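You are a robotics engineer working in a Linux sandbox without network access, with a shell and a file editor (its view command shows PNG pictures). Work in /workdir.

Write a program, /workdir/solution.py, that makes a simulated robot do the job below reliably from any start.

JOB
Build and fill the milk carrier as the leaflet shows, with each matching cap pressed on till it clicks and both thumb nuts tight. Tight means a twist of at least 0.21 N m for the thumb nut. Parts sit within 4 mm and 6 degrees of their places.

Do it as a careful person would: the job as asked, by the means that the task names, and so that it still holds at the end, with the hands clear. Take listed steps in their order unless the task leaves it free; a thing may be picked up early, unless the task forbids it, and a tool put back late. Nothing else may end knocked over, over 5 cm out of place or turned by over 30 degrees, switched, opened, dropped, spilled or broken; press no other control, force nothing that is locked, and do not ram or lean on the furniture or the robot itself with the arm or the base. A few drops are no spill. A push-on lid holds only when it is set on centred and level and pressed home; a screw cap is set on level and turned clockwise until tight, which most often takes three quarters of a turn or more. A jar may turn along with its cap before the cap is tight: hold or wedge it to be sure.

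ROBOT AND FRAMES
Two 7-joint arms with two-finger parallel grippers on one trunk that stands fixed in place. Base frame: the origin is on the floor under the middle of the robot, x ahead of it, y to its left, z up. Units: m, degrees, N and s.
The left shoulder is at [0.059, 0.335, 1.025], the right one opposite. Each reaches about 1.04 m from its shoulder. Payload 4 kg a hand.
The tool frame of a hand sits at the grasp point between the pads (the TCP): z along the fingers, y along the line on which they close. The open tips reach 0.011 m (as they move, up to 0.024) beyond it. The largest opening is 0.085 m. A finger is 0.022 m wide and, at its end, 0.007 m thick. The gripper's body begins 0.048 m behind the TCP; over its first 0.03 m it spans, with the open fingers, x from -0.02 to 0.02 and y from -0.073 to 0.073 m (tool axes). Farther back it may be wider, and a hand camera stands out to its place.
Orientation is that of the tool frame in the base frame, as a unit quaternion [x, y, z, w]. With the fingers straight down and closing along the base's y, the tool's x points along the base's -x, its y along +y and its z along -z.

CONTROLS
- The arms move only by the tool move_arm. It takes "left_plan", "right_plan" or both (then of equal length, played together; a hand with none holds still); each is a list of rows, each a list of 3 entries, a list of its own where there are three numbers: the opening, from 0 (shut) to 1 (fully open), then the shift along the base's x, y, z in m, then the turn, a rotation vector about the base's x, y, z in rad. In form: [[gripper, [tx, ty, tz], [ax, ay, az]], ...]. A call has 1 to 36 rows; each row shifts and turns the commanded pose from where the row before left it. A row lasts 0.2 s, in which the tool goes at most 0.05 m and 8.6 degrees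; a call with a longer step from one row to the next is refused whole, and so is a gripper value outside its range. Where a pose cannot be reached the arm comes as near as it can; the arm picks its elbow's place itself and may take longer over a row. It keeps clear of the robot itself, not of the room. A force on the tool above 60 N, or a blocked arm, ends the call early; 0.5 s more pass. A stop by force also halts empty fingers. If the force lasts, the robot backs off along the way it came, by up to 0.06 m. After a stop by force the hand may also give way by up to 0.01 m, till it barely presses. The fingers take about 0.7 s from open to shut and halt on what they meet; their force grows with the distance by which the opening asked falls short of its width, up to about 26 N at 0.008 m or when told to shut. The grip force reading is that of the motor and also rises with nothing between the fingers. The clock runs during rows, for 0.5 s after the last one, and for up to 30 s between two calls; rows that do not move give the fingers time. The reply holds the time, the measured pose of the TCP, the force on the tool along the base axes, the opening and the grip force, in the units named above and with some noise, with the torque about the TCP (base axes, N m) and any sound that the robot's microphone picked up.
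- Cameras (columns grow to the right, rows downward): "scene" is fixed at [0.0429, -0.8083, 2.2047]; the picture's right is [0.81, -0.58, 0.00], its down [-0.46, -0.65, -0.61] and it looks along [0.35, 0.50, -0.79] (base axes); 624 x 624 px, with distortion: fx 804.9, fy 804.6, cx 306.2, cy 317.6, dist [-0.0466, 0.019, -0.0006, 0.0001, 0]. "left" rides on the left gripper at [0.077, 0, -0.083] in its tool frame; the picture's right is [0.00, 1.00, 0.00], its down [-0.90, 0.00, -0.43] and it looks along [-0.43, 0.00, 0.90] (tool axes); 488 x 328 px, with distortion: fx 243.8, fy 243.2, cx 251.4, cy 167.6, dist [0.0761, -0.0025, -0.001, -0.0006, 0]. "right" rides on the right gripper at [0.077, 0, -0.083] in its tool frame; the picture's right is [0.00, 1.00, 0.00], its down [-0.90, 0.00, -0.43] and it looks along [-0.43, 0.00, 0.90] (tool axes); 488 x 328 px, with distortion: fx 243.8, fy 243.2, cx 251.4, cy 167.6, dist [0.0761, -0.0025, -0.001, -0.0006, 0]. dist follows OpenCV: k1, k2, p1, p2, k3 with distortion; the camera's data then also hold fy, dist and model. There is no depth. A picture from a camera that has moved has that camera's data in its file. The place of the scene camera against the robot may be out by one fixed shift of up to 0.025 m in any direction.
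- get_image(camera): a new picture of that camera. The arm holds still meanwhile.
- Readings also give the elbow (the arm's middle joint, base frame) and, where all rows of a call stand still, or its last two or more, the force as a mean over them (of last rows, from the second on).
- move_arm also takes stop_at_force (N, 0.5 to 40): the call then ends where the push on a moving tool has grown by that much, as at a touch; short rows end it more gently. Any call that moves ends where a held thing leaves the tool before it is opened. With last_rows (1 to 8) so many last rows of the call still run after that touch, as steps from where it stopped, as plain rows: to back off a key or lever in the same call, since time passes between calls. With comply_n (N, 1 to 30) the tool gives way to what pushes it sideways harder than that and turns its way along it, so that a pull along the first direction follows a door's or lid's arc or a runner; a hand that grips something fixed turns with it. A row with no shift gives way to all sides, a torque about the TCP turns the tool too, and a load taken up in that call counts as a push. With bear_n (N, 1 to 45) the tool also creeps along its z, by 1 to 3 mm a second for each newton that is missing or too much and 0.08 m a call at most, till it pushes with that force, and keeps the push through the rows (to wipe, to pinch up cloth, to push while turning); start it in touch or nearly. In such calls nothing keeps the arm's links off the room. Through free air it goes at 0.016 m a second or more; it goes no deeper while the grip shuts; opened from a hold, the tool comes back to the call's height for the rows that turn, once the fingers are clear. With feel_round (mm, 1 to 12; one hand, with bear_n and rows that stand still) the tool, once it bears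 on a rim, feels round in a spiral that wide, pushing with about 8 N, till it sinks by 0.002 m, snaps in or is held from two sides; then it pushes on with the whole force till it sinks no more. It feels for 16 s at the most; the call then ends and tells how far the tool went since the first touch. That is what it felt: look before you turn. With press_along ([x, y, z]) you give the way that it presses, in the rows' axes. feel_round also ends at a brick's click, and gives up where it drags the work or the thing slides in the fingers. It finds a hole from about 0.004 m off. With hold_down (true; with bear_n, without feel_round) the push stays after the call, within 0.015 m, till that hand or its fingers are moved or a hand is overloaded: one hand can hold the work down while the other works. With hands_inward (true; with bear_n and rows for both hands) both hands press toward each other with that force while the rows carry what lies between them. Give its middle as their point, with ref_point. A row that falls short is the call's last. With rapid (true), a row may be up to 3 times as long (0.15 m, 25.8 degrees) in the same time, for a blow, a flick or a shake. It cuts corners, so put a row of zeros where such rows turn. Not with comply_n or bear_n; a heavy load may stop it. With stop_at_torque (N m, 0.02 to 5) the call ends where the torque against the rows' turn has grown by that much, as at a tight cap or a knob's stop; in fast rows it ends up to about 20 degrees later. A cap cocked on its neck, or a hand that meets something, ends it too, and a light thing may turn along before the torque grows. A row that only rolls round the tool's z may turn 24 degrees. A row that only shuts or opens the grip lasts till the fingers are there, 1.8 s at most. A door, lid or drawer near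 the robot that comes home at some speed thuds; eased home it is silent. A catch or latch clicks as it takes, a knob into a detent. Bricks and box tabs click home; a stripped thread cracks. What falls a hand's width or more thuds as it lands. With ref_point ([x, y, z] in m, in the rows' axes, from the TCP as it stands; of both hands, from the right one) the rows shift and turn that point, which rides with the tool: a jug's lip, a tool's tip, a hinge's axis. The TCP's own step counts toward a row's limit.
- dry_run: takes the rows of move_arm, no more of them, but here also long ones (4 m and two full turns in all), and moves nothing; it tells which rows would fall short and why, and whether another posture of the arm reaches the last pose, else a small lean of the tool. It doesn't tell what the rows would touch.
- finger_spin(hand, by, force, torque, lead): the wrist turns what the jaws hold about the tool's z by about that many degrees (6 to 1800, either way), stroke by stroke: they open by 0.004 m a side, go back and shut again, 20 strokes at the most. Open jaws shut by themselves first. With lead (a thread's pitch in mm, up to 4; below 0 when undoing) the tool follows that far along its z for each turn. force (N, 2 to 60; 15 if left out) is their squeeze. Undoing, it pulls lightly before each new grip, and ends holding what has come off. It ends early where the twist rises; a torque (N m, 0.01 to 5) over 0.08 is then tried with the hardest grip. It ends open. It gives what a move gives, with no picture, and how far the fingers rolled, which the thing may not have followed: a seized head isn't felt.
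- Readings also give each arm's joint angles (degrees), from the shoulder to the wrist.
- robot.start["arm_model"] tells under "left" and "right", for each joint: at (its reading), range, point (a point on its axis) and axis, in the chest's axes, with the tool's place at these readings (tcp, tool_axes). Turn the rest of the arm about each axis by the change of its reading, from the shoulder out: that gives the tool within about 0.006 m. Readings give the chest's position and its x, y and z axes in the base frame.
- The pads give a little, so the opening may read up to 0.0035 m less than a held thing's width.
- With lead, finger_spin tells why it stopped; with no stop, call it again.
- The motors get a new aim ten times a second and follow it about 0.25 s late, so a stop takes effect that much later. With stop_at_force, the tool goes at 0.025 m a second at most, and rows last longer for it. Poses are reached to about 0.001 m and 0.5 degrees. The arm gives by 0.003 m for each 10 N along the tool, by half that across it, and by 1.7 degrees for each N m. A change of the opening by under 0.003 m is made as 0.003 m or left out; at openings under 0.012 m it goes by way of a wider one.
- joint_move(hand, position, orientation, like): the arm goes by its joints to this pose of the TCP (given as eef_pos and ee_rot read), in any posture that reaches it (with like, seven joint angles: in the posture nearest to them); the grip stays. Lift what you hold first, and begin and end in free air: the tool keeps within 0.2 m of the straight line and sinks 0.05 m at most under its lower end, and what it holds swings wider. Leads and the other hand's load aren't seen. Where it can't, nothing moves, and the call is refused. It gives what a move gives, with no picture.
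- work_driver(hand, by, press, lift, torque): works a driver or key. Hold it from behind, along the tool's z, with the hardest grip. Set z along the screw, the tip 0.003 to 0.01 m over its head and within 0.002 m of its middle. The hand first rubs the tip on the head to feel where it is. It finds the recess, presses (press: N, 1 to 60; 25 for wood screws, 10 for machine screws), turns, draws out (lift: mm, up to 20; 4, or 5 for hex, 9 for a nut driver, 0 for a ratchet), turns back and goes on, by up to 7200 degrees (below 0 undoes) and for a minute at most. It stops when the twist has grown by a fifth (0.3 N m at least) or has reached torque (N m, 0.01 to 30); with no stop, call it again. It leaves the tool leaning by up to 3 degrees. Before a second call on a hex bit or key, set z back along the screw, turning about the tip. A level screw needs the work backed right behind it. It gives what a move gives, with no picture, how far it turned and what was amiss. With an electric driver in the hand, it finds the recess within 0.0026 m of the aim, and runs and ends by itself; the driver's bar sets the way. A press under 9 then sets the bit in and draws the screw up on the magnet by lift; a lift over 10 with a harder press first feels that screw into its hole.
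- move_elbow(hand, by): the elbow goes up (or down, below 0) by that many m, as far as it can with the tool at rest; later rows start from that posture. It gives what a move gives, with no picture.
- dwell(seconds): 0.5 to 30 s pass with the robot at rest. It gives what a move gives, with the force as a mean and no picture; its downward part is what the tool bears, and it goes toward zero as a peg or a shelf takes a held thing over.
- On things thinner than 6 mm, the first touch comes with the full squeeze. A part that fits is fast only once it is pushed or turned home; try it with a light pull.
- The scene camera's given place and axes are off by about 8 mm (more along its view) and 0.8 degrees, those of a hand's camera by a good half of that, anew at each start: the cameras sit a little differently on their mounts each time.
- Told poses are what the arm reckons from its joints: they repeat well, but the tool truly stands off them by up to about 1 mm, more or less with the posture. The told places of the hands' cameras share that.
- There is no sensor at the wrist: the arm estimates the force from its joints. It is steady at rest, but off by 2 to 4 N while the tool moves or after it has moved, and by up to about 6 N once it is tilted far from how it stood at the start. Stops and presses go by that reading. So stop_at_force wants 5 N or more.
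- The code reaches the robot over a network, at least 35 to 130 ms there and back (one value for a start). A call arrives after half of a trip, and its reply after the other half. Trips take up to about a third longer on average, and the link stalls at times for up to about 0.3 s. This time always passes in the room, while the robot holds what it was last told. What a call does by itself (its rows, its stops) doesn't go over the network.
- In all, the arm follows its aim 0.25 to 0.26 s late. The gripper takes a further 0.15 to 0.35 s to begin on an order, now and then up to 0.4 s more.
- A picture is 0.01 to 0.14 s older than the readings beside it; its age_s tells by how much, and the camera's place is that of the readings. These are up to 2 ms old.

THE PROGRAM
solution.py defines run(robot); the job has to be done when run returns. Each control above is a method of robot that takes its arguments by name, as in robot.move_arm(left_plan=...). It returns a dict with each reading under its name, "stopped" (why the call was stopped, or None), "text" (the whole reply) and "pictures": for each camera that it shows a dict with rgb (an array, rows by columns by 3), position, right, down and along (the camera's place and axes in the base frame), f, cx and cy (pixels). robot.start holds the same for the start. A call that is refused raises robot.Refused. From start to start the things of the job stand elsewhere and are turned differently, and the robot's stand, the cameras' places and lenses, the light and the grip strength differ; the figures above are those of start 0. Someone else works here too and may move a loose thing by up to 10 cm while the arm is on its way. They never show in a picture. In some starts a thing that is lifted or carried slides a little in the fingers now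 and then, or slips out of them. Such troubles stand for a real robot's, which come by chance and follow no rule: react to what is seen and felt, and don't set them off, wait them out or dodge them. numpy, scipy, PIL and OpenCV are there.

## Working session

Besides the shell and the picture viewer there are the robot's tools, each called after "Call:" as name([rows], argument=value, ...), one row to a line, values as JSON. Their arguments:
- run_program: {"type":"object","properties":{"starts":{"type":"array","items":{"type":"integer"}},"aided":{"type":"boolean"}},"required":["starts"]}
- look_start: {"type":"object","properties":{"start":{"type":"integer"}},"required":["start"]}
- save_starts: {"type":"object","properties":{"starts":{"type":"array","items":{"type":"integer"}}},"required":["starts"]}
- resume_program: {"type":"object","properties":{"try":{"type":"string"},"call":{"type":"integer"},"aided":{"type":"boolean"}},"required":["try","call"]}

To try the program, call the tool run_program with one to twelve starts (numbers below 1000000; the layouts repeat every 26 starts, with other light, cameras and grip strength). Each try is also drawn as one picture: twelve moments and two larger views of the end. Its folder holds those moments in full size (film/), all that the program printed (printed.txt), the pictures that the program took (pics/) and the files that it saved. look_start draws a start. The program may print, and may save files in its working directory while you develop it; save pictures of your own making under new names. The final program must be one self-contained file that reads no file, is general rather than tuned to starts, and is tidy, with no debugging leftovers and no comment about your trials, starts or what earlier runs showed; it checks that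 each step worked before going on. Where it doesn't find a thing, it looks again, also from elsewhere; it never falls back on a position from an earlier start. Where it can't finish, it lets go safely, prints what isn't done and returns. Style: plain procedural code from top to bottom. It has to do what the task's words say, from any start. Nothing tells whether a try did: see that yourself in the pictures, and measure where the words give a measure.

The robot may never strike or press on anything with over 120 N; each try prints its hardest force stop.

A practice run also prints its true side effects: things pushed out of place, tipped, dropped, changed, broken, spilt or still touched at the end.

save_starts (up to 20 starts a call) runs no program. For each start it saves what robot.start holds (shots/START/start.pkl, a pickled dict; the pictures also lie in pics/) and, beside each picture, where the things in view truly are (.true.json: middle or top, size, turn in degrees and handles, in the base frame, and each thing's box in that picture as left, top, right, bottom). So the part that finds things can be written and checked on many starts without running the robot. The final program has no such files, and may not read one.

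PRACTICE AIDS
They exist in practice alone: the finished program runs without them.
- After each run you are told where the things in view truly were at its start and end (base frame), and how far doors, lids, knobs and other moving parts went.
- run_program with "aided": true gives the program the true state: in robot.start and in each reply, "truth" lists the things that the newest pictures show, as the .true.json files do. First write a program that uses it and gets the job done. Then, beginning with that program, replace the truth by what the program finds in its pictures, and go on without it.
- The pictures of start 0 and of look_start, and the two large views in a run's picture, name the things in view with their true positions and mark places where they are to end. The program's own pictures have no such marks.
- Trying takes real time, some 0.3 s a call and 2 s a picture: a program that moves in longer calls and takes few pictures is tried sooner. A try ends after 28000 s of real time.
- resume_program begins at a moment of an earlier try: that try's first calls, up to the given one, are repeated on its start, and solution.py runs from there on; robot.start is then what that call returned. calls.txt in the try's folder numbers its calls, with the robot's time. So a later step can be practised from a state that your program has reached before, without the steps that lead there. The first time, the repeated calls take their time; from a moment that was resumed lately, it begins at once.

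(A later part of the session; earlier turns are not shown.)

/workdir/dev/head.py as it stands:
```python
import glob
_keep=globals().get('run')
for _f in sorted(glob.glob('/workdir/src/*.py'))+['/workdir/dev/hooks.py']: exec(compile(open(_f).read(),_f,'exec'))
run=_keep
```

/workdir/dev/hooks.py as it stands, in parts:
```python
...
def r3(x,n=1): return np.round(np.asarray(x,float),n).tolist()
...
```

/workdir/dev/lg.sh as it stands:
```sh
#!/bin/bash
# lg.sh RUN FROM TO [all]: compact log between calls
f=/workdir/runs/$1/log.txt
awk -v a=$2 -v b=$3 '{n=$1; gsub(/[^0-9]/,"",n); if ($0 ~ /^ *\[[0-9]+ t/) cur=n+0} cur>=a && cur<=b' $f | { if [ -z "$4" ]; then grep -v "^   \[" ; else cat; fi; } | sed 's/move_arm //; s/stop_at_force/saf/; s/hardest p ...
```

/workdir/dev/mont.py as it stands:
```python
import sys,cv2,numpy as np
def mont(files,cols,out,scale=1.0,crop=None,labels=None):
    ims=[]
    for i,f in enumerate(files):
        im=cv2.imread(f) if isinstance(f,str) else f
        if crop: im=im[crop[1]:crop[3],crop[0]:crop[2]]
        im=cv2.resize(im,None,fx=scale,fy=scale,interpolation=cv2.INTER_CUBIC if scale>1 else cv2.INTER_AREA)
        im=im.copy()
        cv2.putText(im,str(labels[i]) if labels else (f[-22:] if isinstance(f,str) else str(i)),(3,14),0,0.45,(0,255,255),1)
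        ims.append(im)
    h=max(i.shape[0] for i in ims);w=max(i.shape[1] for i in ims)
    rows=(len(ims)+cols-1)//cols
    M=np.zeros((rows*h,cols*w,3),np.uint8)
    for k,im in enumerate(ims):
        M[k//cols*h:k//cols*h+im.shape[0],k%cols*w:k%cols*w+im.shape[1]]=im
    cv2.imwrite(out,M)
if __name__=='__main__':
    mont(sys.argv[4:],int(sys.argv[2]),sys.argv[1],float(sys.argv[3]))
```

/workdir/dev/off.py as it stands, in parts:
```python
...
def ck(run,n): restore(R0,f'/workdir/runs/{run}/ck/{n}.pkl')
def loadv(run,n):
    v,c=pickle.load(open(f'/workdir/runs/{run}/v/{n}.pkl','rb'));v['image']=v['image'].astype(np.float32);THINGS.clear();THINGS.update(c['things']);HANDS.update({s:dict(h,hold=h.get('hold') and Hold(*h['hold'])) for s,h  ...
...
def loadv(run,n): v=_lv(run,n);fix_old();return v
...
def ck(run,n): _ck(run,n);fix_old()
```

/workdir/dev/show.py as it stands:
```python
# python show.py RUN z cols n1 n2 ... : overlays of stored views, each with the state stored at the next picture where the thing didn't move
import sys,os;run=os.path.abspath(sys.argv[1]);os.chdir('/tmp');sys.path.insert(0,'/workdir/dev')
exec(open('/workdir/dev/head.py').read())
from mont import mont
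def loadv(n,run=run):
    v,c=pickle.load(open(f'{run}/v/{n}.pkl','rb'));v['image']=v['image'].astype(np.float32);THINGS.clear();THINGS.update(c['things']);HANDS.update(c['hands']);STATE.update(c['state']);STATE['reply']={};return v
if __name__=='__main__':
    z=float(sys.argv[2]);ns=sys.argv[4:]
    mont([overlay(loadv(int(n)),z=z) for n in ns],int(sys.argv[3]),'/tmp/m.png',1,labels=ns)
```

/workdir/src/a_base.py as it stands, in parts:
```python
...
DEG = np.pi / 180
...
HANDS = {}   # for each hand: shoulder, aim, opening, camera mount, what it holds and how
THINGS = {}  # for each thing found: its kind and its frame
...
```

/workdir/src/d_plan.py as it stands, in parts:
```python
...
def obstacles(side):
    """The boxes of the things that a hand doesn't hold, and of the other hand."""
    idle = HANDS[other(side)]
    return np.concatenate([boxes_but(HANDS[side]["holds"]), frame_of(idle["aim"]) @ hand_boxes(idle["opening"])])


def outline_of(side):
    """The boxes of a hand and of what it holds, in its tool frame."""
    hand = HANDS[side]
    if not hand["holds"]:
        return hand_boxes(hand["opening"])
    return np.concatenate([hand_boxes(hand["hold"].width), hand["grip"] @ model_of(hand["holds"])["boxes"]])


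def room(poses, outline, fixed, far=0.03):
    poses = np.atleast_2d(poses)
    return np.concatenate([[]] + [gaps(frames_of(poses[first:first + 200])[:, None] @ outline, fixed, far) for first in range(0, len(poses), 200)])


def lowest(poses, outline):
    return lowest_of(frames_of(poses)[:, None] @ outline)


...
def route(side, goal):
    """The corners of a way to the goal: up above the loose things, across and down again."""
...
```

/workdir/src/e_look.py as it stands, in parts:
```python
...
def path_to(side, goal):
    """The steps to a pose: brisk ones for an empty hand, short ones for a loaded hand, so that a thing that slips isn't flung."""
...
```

View /tmp/m.png

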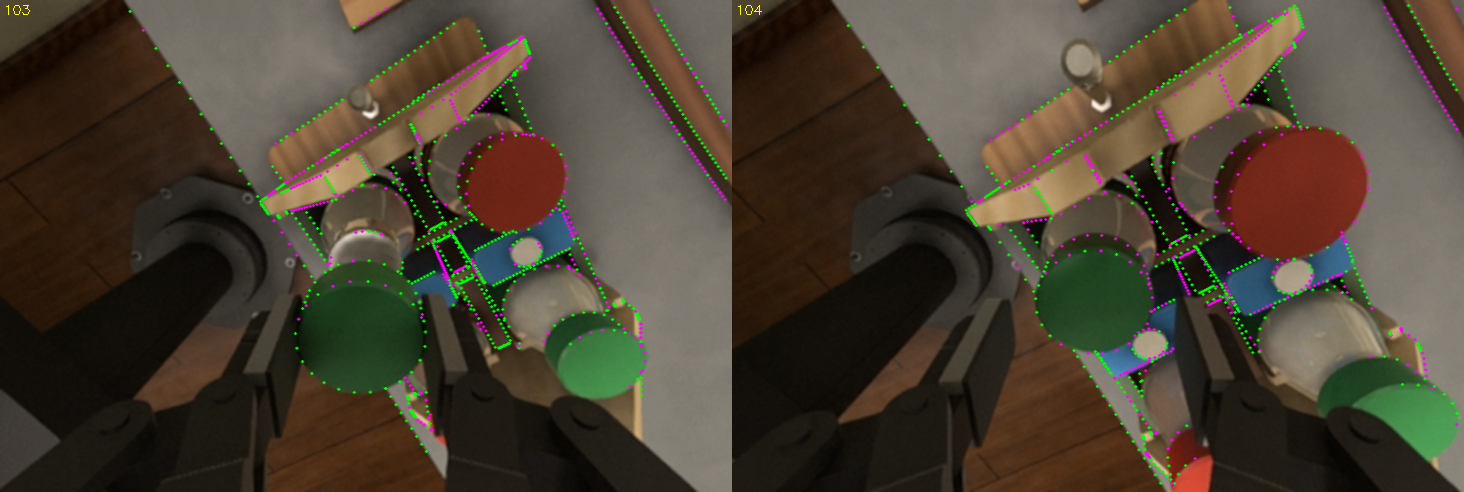

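```bash
cd /workdir; sed -n '/^def outline_of/,/^def route/p' src/d_plan.py; sed -n '/^def take/,/^def hand_over/p' src/f_handle.py | head -70
```

```text
def outline_of(side):
    """The boxes of a hand and of what it holds, in its tool frame."""
    hand = HANDS[side]
    if not hand["holds"]:
        return hand_boxes(hand["opening"])
    return np.concatenate([hand_boxes(hand["hold"].width), hand["grip"] @ model_of(hand["holds"])["boxes"]])


def room(poses, outline, fixed, far=0.03):
    poses = np.atleast_2d(poses)
    return np.concatenate([[]] + [gaps(frames_of(poses[first:first + 200])[:, None] @ outline, fixed, far) for first in range(0, len(poses), 200)])


def lowest(poses, outline):
    return lowest_of(frames_of(poses)[:, None] @ outline)


def within_reach(side, pose, margin=0.012):
    """The pose, leaned and shifted sideways as little as it takes to bring it well within reach."""
    steps = np.diag([0.01, 0.01, 0, 0, 2 * DEG, 2 * DEG])
    for _ in range(60):
        trials = pose + np.vstack([np.zeros(6), steps, -steps])
        best = np.argmax(np.minimum(limits(side, trials) - margin, 0).sum(0))
        if best == 0:
            break
        pose = trials[best]
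    return pose


def strain(side, path, outline, fixed):
    """By how much a path leaves the arm's reach or comes nearer to things than its ends make it."""
    poses = np.vstack([path[0], between(path, 0.012, 4 * DEG)])
    free, inside = room(poses, outline, fixed, 0.02), reach(side, poses)
    way = gone(poses * [1, 1, 1, 0.3, 0.3, 0.3])
    needed = np.minimum(np.minimum(free[0] + 0.04 * way, free[-1] + 0.04 * (way[-1] - way)), 0.02) - 0.002
    return np.maximum(needed - free, 0) + np.maximum(min(inside[0], inside[-1], 0) - 0.001 - inside, 0)


def route(side, goal):
def take(name, chosen):
    """Pick a thing up as planned. Returns whether it is in the hand."""
    side, grip = chosen["side"], chosen["grip"]
    HANDS[side]["hold"] = chosen["hold"]
    if not close_in(name, side, grip):
        return False
    if not close_on(side, THINGS[name]["at"] @ grip):
        find_fallen(name)
        return False
    HANDS[side].update(holds=name, grip=between_pads(side, name, grip), source=THINGS[name]["at"])
    THINGS[name].update(on=None, doubts=0)
    STATE["misses"] = 0
    move(side, HANDS[side]["aim"] + chosen["hold"].lift * UP, step=0.005, stop_at_force=20)
    check_held(side)
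    return True


def hand_over(name, taker):
```

```bash
cd /workdir; sed -n '/^def close_in/,/^def close_on/p' src/f_handle.py; sed -n '/^def obstacles/,/^def outline_of/p' src/d_plan.py; cat > /tmp/a.py <<'E'
exec(open('/workdir/dev/off.py').read())
v=loadv('038_start176',105); goal=HANDS['left']['aim'].copy(); op=HANDS['left']['opening']
ck('038_start176',511)
side='left';print(goal,op, THINGS['bar 1']['at'][:3,3])
HANDS[side]['opening']=op
for k in range(3):
    c=route(side,goal);print(np.round([HANDS[side]['aim'],*c],3))
    P=path_to(side,goal);print(len(P))
P=np.vstack([HANDS[side]['aim'],P])
for p in P: print(r3(p[:3]*1000,0),r3(p[3:]/DEG,0),r3(room(p,outline_of(side),obstacles(side))*1000),r3((lowest(p,outline_of(side)))*1000,0))
E
python3 /tmp/a.py
```

```text
def close_in(name, side, grip):
    """Bring the open hand over the thing, looking on the way. Returns whether the thing is still where it was."""
    before, opening, whole = THINGS[name]["at"], opening_for(name, side, grip), THINGS[name]["on"] or name
    hover = pose_of(side, backed(before @ grip, HOVER))
    rise = CRUISE + 0.01 - lowest(hover, hand_boxes(opening))[0]
    if rise > 0.02:
        travel(side, within_reach(side, hover + rise * UP), opening)
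        if refresh([snap(side)]):
            return False
    travel(side, hover, opening)
    views = [snap(side)]
    if not locate(whole, views, (0.003,) if is_astray(name) else (0.003, 0.012)) and THINGS[whole]["doubts"] < 2:
        find_again(whole)
        return False
    shift, turn = apart(before, THINGS[name]["at"])
    return shift < 0.006 and turn < 6 * DEG and not refresh(views)


def between_pads(side, name, planned):
    """A thing's frame in the tool frame, once the pads have centred and squared it."""
    grip = np.linalg.inv(tool(side)) @ THINGS[name]["at"]
    square = np.eye(4)
    square[:3, :3] = cv2.Rodrigues(np.cross(grip[:3, :3] @ planned[:3, 1], [0, 1, 0]))[0]
    grip = square @ grip
    return frame(y=-placed(grip, planned[:3, 3])[1]) @ grip


def let_go(side):
    """Open the fingers a little and draw the hand back along them."""
    width, spare = HANDS[side]["hold"][:2]
    HANDS[side]["holds"] = None
    move(side, opening=max(width + 2 * spare, 0.0125, HANDS[side]["opening"]), rest=2)
    move(side, aim_at(side, backed(frame_of(HANDS[side]["aim"]), HOVER)), step=0.01, rest=1)


def close_on(side, at):
def obstacles(side):
    """The boxes of the things that a hand doesn't hold, and of the other hand."""
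    idle = HANDS[other(side)]
    return np.concatenate([boxes_but(HANDS[side]["holds"]), frame_of(idle["aim"]) @ hand_boxes(idle["opening"])])


def outline_of(side):
[ 0.7942  0.0496  0.9348 -1.3061  0.0349 -0.6113] 0.037000000000000005 [0.8038 0.0141 0.74  ]
[[ 0.566  0.065  0.924  1.088 -0.002 -0.085]
 [ 0.566  0.065  0.924  1.088 -0.002 -0.085]
 [ 0.68   0.057  0.929 -0.109  0.016 -0.348]
 [ 0.794  0.05   0.935 -1.306  0.035 -0.611]
 [ 0.794  0.05   0.935 -1.306  0.035 -0.611]]
24
[[ 0.566  0.065  0.924  1.088 -0.002 -0.085]
 [ 0.566  0.065  0.924  1.088 -0.002 -0.085]
 [ 0.68   0.057  0.929 -0.109  0.016 -0.348]
 [ 0.794  0.05   0.935 -1.306  0.035 -0.611]
 [ 0.794  0.05   0.935 -1.306  0.035 -0.611]]
24
[[ 0.566  0.065  0.924  1.088 -0.002 -0.085]
 [ 0.566  0.065  0.924  1.088 -0.002 -0.085]
 [ 0.68   0.057  0.929 -0.109  0.016 -0.348]
 [ 0.794  0.05   0.935 -1.306  0.035 -0.611]
 [ 0.794  0.05   0.935 -1.306  0.035 -0.611]]
24
[566.0, 65.0, 924.0] [62.0, -0.0, -5.0] [0.6] [900.0]
[566.0, 65.0, 924.0] [62.0, -0.0, -5.0] [0.6] [900.0]
[566.0, 65.0, 924.0] [62.0, -0.0, -5.0] [0.6] [900.0]
[579.0, 64.0, 924.0] [55.0, -0.0, -7.0] [0.4] [900.0]
[591.0, 63.0, 925.0] [47.0, 0.0, -8.0] [0.8] [901.0]
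[604.0, 63.0, 926.0] [39.0, 0.0, -10.0] [1.3] [901.0]
[617.0, 62.0, 926.0] [32.0, 0.0, -12.0] [5.4] [901.0]
[629.0, 61.0, 927.0] [24.0, 0.0, -13.0] [2.7] [902.0]
[642.0, 60.0, 927.0] [17.0, 1.0, -15.0] [2.7] [902.0]
[655.0, 59.0, 928.0] [9.0, 1.0, -17.0] [3.3] [903.0]
[667.0, 58.0, 929.0] [1.0, 1.0, -18.0] [5.4] [903.0]
[680.0, 57.0, 929.0] [-6.0, 1.0, -20.0] [18.7] [904.0]
[680.0, 57.0, 929.0] [-6.0, 1.0, -20.0] [18.7] [904.0]
[693.0, 57.0, 930.0] [-14.0, 1.0, -22.0] [30.0] [904.0]
[706.0, 56.0, 930.0] [-21.0, 1.0, -23.0] [30.0] [905.0]
[718.0, 55.0, 931.0] [-29.0, 1.0, -25.0] [30.0] [905.0]
[731.0, 54.0, 932.0] [-37.0, 1.0, -27.0] [30.0] [906.0]
[744.0, 53.0, 932.0] [-44.0, 2.0, -28.0] [30.0] [906.0]
[756.0, 52.0, 933.0] [-52.0, 2.0, -30.0] [30.0] [907.0]
[769.0, 51.0, 934.0] [-60.0, 2.0, -32.0] [30.0] [908.0]
[782.0, 50.0, 934.0] [-67.0, 2.0, -33.0] [30.0] [908.0]
[794.0, 50.0, 935.0] [-75.0, 2.0, -35.0] [30.0] [909.0]
[794.0, 50.0, 935.0] [-75.0, 2.0, -35.0] [30.0] [909.0]
[794.0, 50.0, 935.0] [-75.0, 2.0, -35.0] [30.0] [909.0]
[794.0, 50.0, 935.0] [-75.0, 2.0, -35.0] [30.0] [909.0]
```

```bash
cd /workdir; dev/lg.sh 038_start177 296 368 | cut -c1-150;  dev/lg.sh 038_start177 299 313 a | grep "^   " | cut -c1-130; sed -n '/^def seat_part/,/^def tighten/p' src/g_build.py
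```

```text
[297 t522 p60] align floor [60] 0.003 share 0.81 d [0,0.6,0] rot[0,0,0]
[297 t522 p60] align end board 2 [60] 0.003 share 0.77 d [-0.4,0.1,0] rot[0,0,0.3]
[298 t524 p60] CHECKPOINT 298 seated end board
[298 t524 p60] SEAT long divider [0,0,0] rot[0,0,90]
[298 t524 p60] TAKE long divider left 16.6 grip [-13.3,0,61.6] rot[179.9,0,4.7] to [602.9,128.1,756] rot[0,0,-85.6]
[302 t528 p62] align rack [62] 0.003 share 0.47 d [-3.3,-1.6,0] rot[0,0,-1]
[302 t528 p62] align rack [62] 0.012 share 0.48 d [-3.3,-1.6,0] rot[0,0,-1]
[302 t528 p62] FIND AGAIN rack
[304 t530 p63] align rack [63] 0.003 share 0.52 d [-0.7,-1.6,0] rot[0,0,0]
[304 t530 p63] align rack [63] 0.003 share 0.54 d [-0.6,-0.4,0] rot[0,0,-0.3]
[304 t530 p63] align rack [63] 0.003 share 0.53 d [1.3,-1.8,0] rot[0,0,0.8]
[304 t530 p63] align rack [63] 0.003 share 0.53 d [-0.5,-0.3,0] rot[0,0,-1.1]
[304 t530 p63] align rack [63] 0.003 share 0.63 d [1.1,1.8,0] rot[0,0,1.6]
[304 t530 p63] align rack [63] 0.003 share 0.54 d [-0.4,-0.1,0] rot[0,0,-1.6]
[304 t530 p63] align rack [63] 0.003 share 0.57 d [1.5,-0.1,0] rot[0,0,-2.2]
[304 t530 p63] align rack [63] 0.003 share 0.58 d [-0.9,-1.1,0] rot[0,0,2.3]
[304 t530 p63] took False
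[304 t530 p63] TAKE long divider left 16.6 grip [-13.3,0,61.6] rot[179.9,0,4.7] to [602.9,128.1,756] rot[0,0,-85.6]
[308 t535 p65] align rack [65] 0.003 share 0.51 d [-0.6,0.9,0] rot[0,0,-0.1]
[321 t558 p70] LOOKED long divider True merit 0.20 [730.4,366.3,745.3] rot[0,0,177.5] views 66 70 19s
[321 t558 p70] took False
[321 t558 p70] TAKE long divider left 16.4 grip [13.3,0,61.6] rot[0,-177,0] to [602.9,128.1,756] rot[0,0,94.4]
[325 t580 p72] align long divider [72] 0.003 share 0.69 d [0.3,0.2,0] rot[0,0,-0.3]
[338 t603 p77] LOOKED long divider True merit 0.21 [730.4,366.5,745.2] rot[0,0,177.5] views 73 77 19s
[338 t603 p77] took False
[338 t603 p77] TAKE long divider left 17.2 grip [14.5,0,61.7] rot[0,-174,0] to [602.9,128.1,756] rot[0,0,94.4]
[342 t624 p79] align long divider [79] 0.003 share 0.66 d [0.4,-0.2,0] rot[0,0,-0.3]
[345 t630 p79] took True
[347 t638 p80] align floor [80] 0.003 share 0.75 d [0.7,0.4,0] rot[0,0,0.2]
[349 t640 p80] steered [-0.1,-0.2,0] rot[-0.1,0,-0.1]
[351 t642 p81] align floor [81] 0.003 share 0.85 d [0.1,-0.1,0] rot[0,0,-0.2]
[351 t642 p81] steered [0,0.2,-0.2] rot[0.1,0.1,0.3]
[352 t647 p81] part [0,-0.5,0.8] rot[-0.1,-0.1,0.3]
[353 t649 p81] part [-0.1,-0.4,0.8] rot[0,0,0.3]
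[356 t652 p82] align floor [82] 0.003 share 0.81 d [0.2,0.2,0] rot[0,0,0.2]
[356 t652 p82] align long divider [82] 0.003 share 0.79 d [0,-0.1,0] rot[0,0,0.1]
[357 t653 p82] CHECKPOINT 357 seated long divider
[357 t653 p82] SEAT side board [69,0,0] rot[0,0,90]
[357 t653 p82] TAKE side board 1 left 23 grip [-2.1,0,64.7] rot[179.8,0,7.9] to [672.6,134.2,756] rot[0,0,-85.4]
[361 t660 p84] align rack [84] 0.003 share 0.44 d [0.5,0,0] rot[0,0,-0.1]
[361 t660 p84] align rack [84] 0.012 share 0.44 d [0.5,0,0] rot[0,0,-0.1]
[361 t660 p84] FIND AGAIN rack
[363 t664 p85] align rack [85] 0.003 share 0.59 d [-0.3,0.5,0] rot[0,0,0.1]
[363 t664 p85] align rack [85] 0.003 share 0.59 d [-0.3,0.5,0] rot[0,0,-0.7]
[363 t664 p85] align rack [85] 0.003 share 0.60 d [1.8,-1.4,0] rot[0,0,1]
[363 t664 p85] align rack [85] 0.003 share 0.57 d [-1.6,-1.4,0] rot[0,0,-1.3]
[363 t664 p85] align rack [85] 0.003 share 0.59 d [3.8,-1.3,0] rot[0,0,1.8]
[363 t664 p85] align rack [85] 0.003 share 0.57 d [-1.3,-1,0] rot[0,0,-1.6]
[363 t664 p85] align rack [85] 0.003 share 0.49 d [2.3,-0.7,0] rot[0,0,1.6]
[363 t664 p85] align rack [85] 0.003 share 0.55 d [-3.1,-0.8,0] rot[0,0,-2.2]
[363 t664 p85] took False
[363 t664 p85] TAKE side board 1 left 23 grip [-2.1,0,64.7] rot[179.8,0,7.9] to [672.6,134.2,756] rot[0,0,-85.4]
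[367 t670 p87] align rack [87] 0.003 share 0.47 d [0.5,0.5,0] rot[0,0,-0.1]
[367 t670 p87] align rack [87] 0.012 share 0.48 d [0.5,8.4,0] rot[0,0,-0.2]
[367 t670 p87] FIND AGAIN rack
   [299 t526] left 5 {} pos[718.4,367.9,935.3] F[0.9,0,-0.9] op24.4 j[-1,52,6,46,-6,80,8]   
   [301 t528] left 3 {} pos[717.9,368,846.6] F[1.3,-0.3,-0.5] op24.4 j[-1,55,6,55,-6,67,8]   
   [303 t530] left 6 {} pos[697.5,365.9,1052.4] F[0.8,1.4,-1.1] op0 j[0,27,7,75,-5,51,4]   
   [305 t534] left 4 {} pos[715.5,366.7,934] F[2,1.1,-0.1] op23.9 j[-1,51,6,47,-5,79,8]   
   [307 t535] left 3 {} pos[715.1,366.3,847] F[1.8,-0.2,-0.8] op23.9 j[-1,55,5,56,-5,67,9]   
   [309 t537] left 10 {'saf': 8} pos[715.6,367,833.2] F[-0.7,0.2,1] op23.9 j[-1,56,5,56,-5,65,9]  stopped in row 6 
   [310 t538] left 2 {} pos[715.6,367,833.3] F[-0.6,0.4,0.4] op23.9 j[-1,56,5,56,-5,65,9]   
   [311 t540] left 5 {} pos[713.5,367.3,872.6] F[2.5,0.8,-1.9] op23.9 j[-1,53,5,54,-5,70,8]   
   [312 t542] left 9 {} pos[673.1,363.8,957.7] F[0.5,-0.6,-0.3] op0 j[0,35,6,75,-5,55,4]   
def seat_part(of_kind, seat, paint=None, base="floor"):
    """Bring a part of this kind, and of this colour, to its seat on the base."""
    for _ in range(12):
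        names = [name for name, thing in THINGS.items() if thing["kind"] == of_kind and thing["on"] != "floor" and thing.get("paint") == paint]
        where, went_in = THINGS[base]["at"], False
        options = [(plan_seating(of_kind, THINGS[name]["at"], [seat], where, boxes_but(name)), name) for name in list(filter(is_astray, names)) or names]
        chosen, name = max(options, key=lambda option: option[0]["merit"] if option[0] else -np.inf)
        try:
            if chosen and not would_swing(name):
                went_in = take(name, chosen) and bring(name, chosen["side"], base, np.linalg.inv(where) @ chosen["way"])
            elif of_kind != "bar" or is_astray(name) or ways_to_take(name, boxes_but(name)) or not draw_in(name, boxes_but(name)):
                set_aside(name, THINGS["floor"]["at"], seats=[np.linalg.inv(THINGS["floor"]["at"]) @ where @ seat])
        except Dropped as dropped:
            recover(*dropped.args)
            went_in = of_kind not in ("cap", "nut")
        if went_in:
            THINGS[name]["on"] = "floor" if is_at(name, THINGS[base]["at"] @ seat) else None
        if THINGS[name]["on"] == "floor":
            return
    raise Trouble(f"the {of_kind} could not be seated")


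def steps():
    """The leaflet's steps after the floor, in their order."""
    for of_kind in ("end board", "long divider", "side board", "short divider", "block"):
        for seat in SEATS[of_kind]:
            yield of_kind, seat
    for x, y, paint in BOTTLE_SEATS:
        yield "bottle", frame(x, y), paint
    for name in named("bottle"):
        yield "cap", frame(z=0.128), THINGS[name]["paint"], name
    for of_kind in ("bar", "nut"):
        for seat in SEATS[of_kind]:
            yield of_kind, seat


def build():
    """Do the steps that are left. Both nuts are started before either is tightened, so that the bar stays level."""
    for step in itertools.islice(steps(), len(members("floor")) - 1, None):
        seat_part(*step)
    first, second = sorted(named("nut"), key=lambda name: apart(tool("left"), THINGS[name]["at"])[0])
    for name in (first, second, first):
        tighten(name)


def clear_hands():
    """Put back what a hand still holds, and draw both hands back."""
    for side in sorted(SIDES, key=lambda side: not HANDS[side]["holds"]):
        try:
            if HANDS[side]["holds"]:
                put_back(side)
            park(side)
        except Dropped as dropped:
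            recover(*dropped.args)
            park(side)


def give_up(reason):
    """Lower what is still held until it rests, let it go and tell what is left to do."""
    for side, hand in HANDS.items():
        if hand["holds"]:
            ease_off(side)
        if hand["aim"][2] < 1.05:
            move(side, within_reach(side, hand["aim"] + UP * (1.05 - hand["aim"][2])), step=0.005, stop_at_force=8)
    seated = [THINGS[name]["kind"] for name in members("floor")[1:]]
    left = [f"{len(seats) - seated.count(of_kind)} x {of_kind}" for of_kind, seats in SEATS.items() if seated.count(of_kind) < len(seats)]
    print(f"Not finished: {reason}. Not in place: {', '.join(left) or 'nothing'}. The thumb nuts are not known to be tight.")


def run(robot):
    begin(robot)
    reason, done = None, False
    for _ in range(4):
        try:
            if "survey" in STATE:
                clear_hands()
                complete(STATE["survey"])
            else:
                survey()
            if not done:
                make_room()
                build()
                done = True
            return clear_hands()
        except Exception as trouble:
            reason = trouble
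    if not done:
        give_up(reason)
```

```bash
cd /workdir; dev/lg.sh 038_start177 100 297 | cut -c1-130 | grep -v "steered\|\] part" | head -50; python3 dev/show.py runs/038_start177 1.1 3 61 62 84 ; grep -n "SEAT\|took" runs/038_start177/log.txt | head -8 | cut -c1-60
```

```text
[114 t238 p39] LOOKED nut 2 True merit 0.23 [565.5,29.3,740] rot[0,0,-105.7] views 35 39 17s
[114 t238 p39] plan aside nut 2 ['right'] 2s
[114 t238 p39] TAKE nut 2 right 15.9 grip [1.5,-1.5,26.5] rot[-67.1,-162,-2.9] to [743.7,-279.2,740] rot[0,0,-135]
[118 t260 p41] align nut 2 [41] 0.003 share 0.91 d [-0.2,0.1,0] rot[0,0,0]
[121 t266 p41] took True
[121 t266 p41] PUT DOWN [743.7,-279.2,740] rot[0,0,-135]
[129 t283 p43] align nut 2 [43] 0.003 share 0.91 d [-0.3,0.2,0] rot[0,0,0]
[130 t284 p43] CHECKPOINT 130 aside
[130 t284 p43] SLIDE [603.4,127.5,756] rot[0,0,4]
[133 t292 p44] align floor [44] 0.003 share 1.00 d [0.4,0.4,0] rot[0,0,0]
[137 t299 p46] align floor [45,46] 0.003 share 0.98 d [-0.5,-0.4,0] rot[0,0,0]
[147 t320 p48] align floor [47,48] 0.003 share 0.87 d [0.4,-0.7,0] rot[0,0,0.4]
[150 t333 p49] align bar 1 [49] 0.003 share 0.73 d [-0.9,0,0] rot[0,0,0.1]
[153 t340 p50] align bar 1 [50] 0.003 share 0.45 d [1.5,-1.1,0] rot[0,0,-1.1]
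[153 t340 p50] align bar 1 [50] 0.012 share 0.73 d [1.6,2.8,0] rot[0,0,-3.4]
[154 t343 p50] CHECKPOINT 154 room
[154 t343 p50] SEAT end board [0,-91,0] rot[0,0,0]
[154 t343 p50] TAKE end board 1 left 21.9 grip [-32.8,0,157.7] rot[179.4,0,14.1] to [610.5,36.7,756] rot[0,0,4.3]
[156 t348 p51] align rack [51] 0.003 share 0.74 d [0.8,0.5,0] rot[0,0,0.2]
[159 t354 p51] took True
[162 t364 p52] align floor [52] 0.003 share 1.00 d [-0.4,0.3,0] rot[0,0,0.1]
[169 t374 p54] align floor [54] 0.003 share 0.97 d [-0.1,-0.3,0] rot[0,0,-0.1]
[174 t381 p55] align floor [55] 0.003 share 0.87 d [-0.1,0.7,0] rot[0,0,-0.2]
[174 t381 p55] align end board 1 [55] 0.003 share 0.79 d [-0.1,-0.1,0] rot[0,0,0.5]
[175 t383 p55] CHECKPOINT 175 seated end board
[175 t383 p55] SEAT end board [0,91,0] rot[0,0,180]
[175 t383 p55] TAKE end board 2 left 19.9 grip [-30.3,0,157.6] rot[0,177,0] to [596.2,218.9,756] rot[0,0,-175.8]
[177 t390 p56] align rack [56] 0.003 share 0.80 d [0.7,-0.1,0] rot[0,0,-0.1]
[180 t396 p56] took True
[183 t408 p57] align floor [57] 0.003 share 0.89 d [0.2,-0.5,0] rot[0,0,0.2]
[185 t410 p58] SLID end board 2 [-29.3,0,-32.1] rot[0,11.8,0] grounded
[188 t417 p59] align floor [59] 0.003 share 0.89 d [-0.2,-0.2,0] rot[0,0,0]
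[297 t522 p60] align floor [60] 0.003 share 0.81 d [0,0.6,0] rot[0,0,0]
[297 t522 p60] align end board 2 [60] 0.003 share 0.77 d [-0.4,0.1,0] rot[0,0,0.3]
53:[63 t128 p25] took True
73:[79 t162 p29] took True
91:[94 t190 p33] took True
117:[121 t266 p41] took True
153:[154 t343 p50] SEAT end board [0.0, -91.0, 0.0] rot[0.0,
160:[159 t354 p51] took True
182:[175 t383 p55] SEAT end board [0.0, 91.0, 0.0] rot[0.0, 
189:[180 t396 p56] took True
```

View /tmp/m.png

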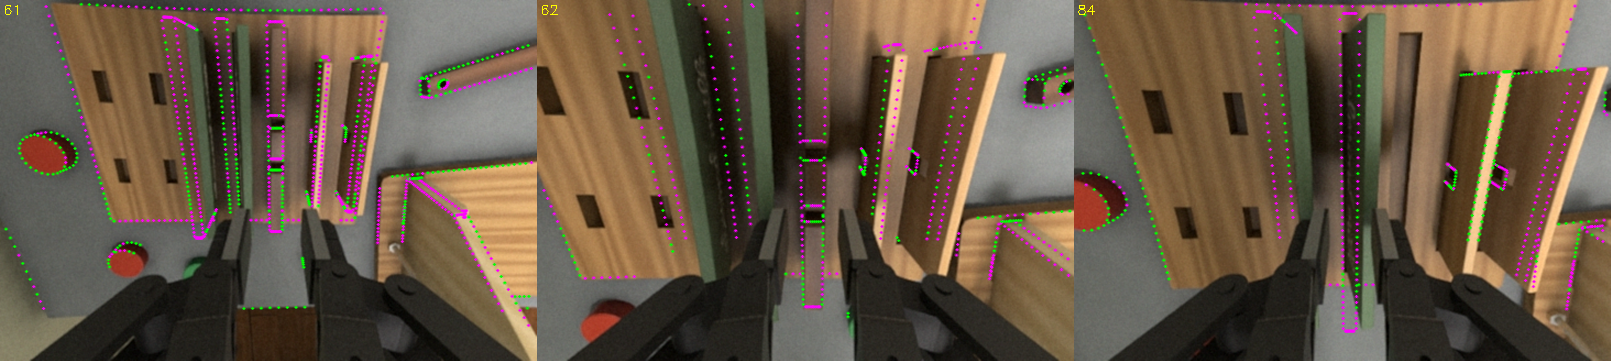

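```bash
cd /workdir; dev/lg.sh 038_start177 176 196 a | cut -c1-125; echo; dev/lg.sh 038_start163 120 262 | cut -c1-125 | grep -v "steered" | head -40; sed -n '/^def low_route/,/^def [a-z_]*(/p' src/d_plan.py; python3 dev/show.py runs/038_start177 1.1 3 56 57 58
```

```text
   [176 t390] left 29 {} pos[704,527.1,956.1] F[1.1,0,-0.8] op32.5 j[-7,56,37,37,-31,90,-150]   
[177 t390 p56] align rack [56] 0.003 share 0.80 d [0.7,-0.1,0] rot[0,0,-0.1]
   [178 t393] left 10 {'saf': 8} pos[707.3,526.8,915.7] F[0.6,0.7,1.7] op32.5 j[-7,58,36,41,-32,85,-149]   
   [179 t395] left 2 {} pos[707.3,526.9,915.9] F[0.5,0.7,1.7] op9.9 j[-7,58,36,41,-32,85,-149]   
   [180 t396] left 5 {'saf': 20} pos[707.6,526.9,940.3] F[1.1,-0.5,-2.1] op9.9 j[-8,58,36,37,-32,88,-150]   
[180 t396 p56] took True
   [181 t406] left 36 {} pos[676.5,234,967.1] F[1.5,2.6,0.2] op10.4 j[13,50,14,44,-12,89,-30]   
   [182 t408] left 7 {} pos[627.9,200.8,968.9] F[1.5,0.4,-2.5] op9.9 j[17,43,10,58,-7,82,-13]   
[183 t408 p57] align floor [57] 0.003 share 0.89 d [0.2,-0.5,0] rot[0,0,0.2]
[183 t408 p57] steered [-0.3,-0.1,-0.1] rot[0,0.2,-0.1]
   [184 t410] left 15 {'saf': 8} pos[628.3,200.8,969.2] F[1.4,0.5,-0.9] op9.9 j[16,43,9,58,-7,82,-13]  stopped in row 3 
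[184 t410 p57] part [1,70.9,55.1] rot[-0.5,0,179.9]
[185 t410 p58] SLID end board 2 [-29.3,0,-32.1] rot[0,11.8,0] grounded
   [186 t414] left 3 {} pos[628,201,983.1] F[0.8,-0.1,-4.3] op9.9 j[16,42,10,56,-7,84,-13]   
   [187 t417] left 7 {'saf': 8} pos[635.5,221.8,969.7] F[1.1,-0.2,-1.8] op9.9 j[11,55,8,35,-9,104,-11]   
[188 t417 p59] align floor [59] 0.003 share 0.89 d [-0.2,-0.2,0] rot[0,0,0]
   [189 t418] left 1 {'saf': 8} pos[636.7,221.4,968.9] F[1.5,0.3,-2.4] op9.9 j[11,56,8,34,-10,105,-11]   
   [190 t418] left 1 {'saf': 8} pos[635.6,221.4,970.4] F[1.7,0.4,-3.4] op9.9 j[11,55,8,34,-10,105,-11]   
   [191 t419] left 1 {'saf': 8} pos[635.9,221.2,969.1] F[1.5,0,-2.4] op9.9 j[11,56,8,33,-10,106,-11]   
   [192 t420] left 1 {'saf': 8} pos[636,220.7,969.8] F[1.4,-0.3,-2.4] op9.9 j[11,56,8,33,-10,106,-11]   
[192 t420 p59] steered [0.6,-0.5,0.2] rot[-0.3,-0.2,-0.1]
   [193 t422] left 9 {'saf': 8} pos[637.1,220.6,960.9] F[1.2,0.2,-2.7] op9.9 j[11,56,8,34,-9,105,-11]  stopped in row 6 
[193 t422 p59] part [-0.5,-0.3,19.3] rot[-0.3,-0.2,-0.1]
   [194 t423] left 1 {} pos[636.5,221.4,963.6] F[1.7,0.2,-2.7] op9.9 j[11,56,8,34,-9,105,-11]   
   [195 t424] left 1 {'saf': 8} pos[635.4,220.9,963] F[2,0.6,-2.4] op9.9 j[11,55,8,35,-10,104,-11]   
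   [196 t425] left 1 {'saf': 8} pos[635.4,220.9,963] F[2.2,0.6,-2.4] op9.9 j[11,55,8,35,-10,104,-11]   

[129 t273 p40] align floor [39,40] 0.003 share 1.00 d [-0.1,-0.2,0] rot[0,0,0.2]
[132 t285 p41] align bar 1 [41] 0.003 share 0.57 d [-0.1,1.1,0] rot[0,0,0]
[135 t292 p42] align bar 1 [42] 0.003 share 0.67 d [0.2,0,0] rot[0,0,-1.4]
[136 t294 p42] CHECKPOINT 136 room
[136 t294 p42] SEAT end board [0,-91,0] rot[0,0,0]
[136 t294 p42] TAKE end board 1 left 21.9 grip [-32.8,0,157.7] rot[179.4,0,14.1] to [610.3,-133,756] rot[0,0,4]
[139 t302 p43] align rack [43] 0.003 share 0.83 d [-0.3,-0.1,0] rot[0,0,0]
[142 t308 p43] took True
[145 t319 p44] align floor [44] 0.003 share 1.00 d [-0.1,0.7,0] rot[0,0,0]
[149 t325 p44] part [0.1,-71.4,13] rot[0,0,-0.2]
[153 t332 p46] align floor [46] 0.003 share 1.00 d [-0.2,-0.1,0] rot[0,0,-0.1]
[155 t334 p46] part [0.8,-0.3,19.8] rot[-0.1,-0.1,0]
[159 t338 p46] part [0.3,-1.4,19.3] rot[-0.3,-0.6,0]
[161 t341 p46] part [0.3,-0.2,19.4] rot[0,-0.3,0]
[167 t346 p46] part [-0.6,-0.8,19.4] rot[0,-0.2,0]
[171 t350 p46] part [1.8,-0.2,19.4] rot[0.1,-0.5,0]
[175 t354 p46] part [-0.4,0,19] rot[0.1,-0.3,0]
[181 t359 p46] part [1.3,0.7,18.7] rot[0,-0.6,0]
[187 t365 p46] part [0.4,-1.7,18.8] rot[0.1,-0.5,0.1]
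[193 t370 p46] part [0.7,0,18.8] rot[-0.2,-0.1,0]
[196 t373 p46] part [-1,-1.4,18.7] rot[-0.1,-0.2,0.1]
[199 t376 p46] part [1.7,-1.2,18.5] rot[-0.1,-0.4,0.1]
[205 t382 p46] part [-0.6,0.2,18.2] rot[-0.2,-0.4,0.1]
[211 t387 p46] part [2.6,0.1,18] rot[0.1,-0.1,0.1]
[217 t394 p46] part [-2.9,-0.5,18.2] rot[-0.1,-0.1,0.1]
[220 t397 p46] part [-0.6,2.2,18.1] rot[0,0,0.1]
[226 t402 p46] part [-0.1,-3.2,17.5] rot[-0.1,-0.3,0.1]
[226 t402 p46] WITHDRAW
[232 t410 p47] align floor [47] 0.003 share 1.00 d [0.2,-0.1,0] rot[0,0,0]
[237 t416 p47] part [1.1,-72,17.4] rot[-0.1,-0.4,0.1]
[238 t416 p48] SLID end board 1 [-2.5,0,-4.5] rot[0,1,0] grounded
[241 t422 p49] align floor [49] 0.003 share 1.00 d [0,0.3,0] rot[0,0,0]
[246 t428 p49] part [-0.1,0.2,-0.2] rot[0,0.1,0.2]
[247 t429 p49] part [0.5,-1.1,-1.6] rot[-0.1,-0.2,0.2]
[250 t432 p50] align floor [50] 0.003 share 0.90 d [0.4,-0.3,0] rot[0,0,0.2]
[250 t432 p50] align end board 1 [50] 0.003 share 0.80 d [0.2,-0.1,0] rot[0,0,0.1]
[251 t434 p50] CHECKPOINT 251 seated end board
[251 t434 p50] SEAT end board [0,91,0] rot[0,0,180]
[251 t434 p50] TAKE end board 2 left 21 grip [-30.3,0,157.6] rot[179.9,0,4.7] to [597.3,49,756] rot[0,0,-175.8]
[254 t439 p51] align rack [51] 0.003 share 0.86 d [0.3,-0.2,0] rot[0,0,0.1]
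def low_route(side, goal):
    """Poses that lead a loaded hand to the goal as low as is clear, and where it can over the open table; None if there are none."""
    start, outline, fixed = HANDS[side]["aim"], outline_of(side), obstacles(side)
    across = np.array([*unit(np.cross(UP[:3], (goal - start)[:3])), 0, 0, 0])
    grid = np.vstack([start, between([start, goal], 0.02, 6 * DEG)])[:, None] + np.arange(-12, 13)[:, None] * 0.02 * across
    poses, ends = grid.reshape(-1, 6), np.array([start, goal])
    away = np.linalg.norm((poses[:, None] - ends) * [1, 1, 0, 0.1, 0.1, 0.1], axis=2)
    poses, rise = lowered(poses, outline, fixed, np.minimum((room(ends, outline, fixed) - 0.001 + 0.3 * away).min(1), MARGIN))
    costs = hazard((frames_of(poses) @ HANDS[side]["grip"])[:, :3, 3], rise) + np.maximum(0.01 - reach(side, poses), 0) * 1000
    nodes = cheapest(poses[:, :3], np.where(rise < 0.32, costs, np.inf).reshape(grid.shape[:2]), 12, len(poses) - 13)
    if nodes is None:
        return None
    path = np.vstack([start, poses[nodes], goal])
    path[2:-2, :2] = (path[1:-3, :2] + 2 * path[2:-2, :2] + path[3:-1, :2]) / 4
    way = gone(path * [1, 1, 0, 1, 1, 1])
    path[1:-1, 2] = (path[:, 2] - 5 * np.maximum(np.abs(way[1:-1, None] - way) - 0.015, 0)).max(1)
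    path[2:-2] = [pose if reach(side, pose)[0] > 0.002 else within_reach(side, pose, 0.003) for pose in path[2:-2]]
    return path if strain(side, path, outline, fixed).max() < 0.006 else None


def tips_at(where, lean, opening):
```

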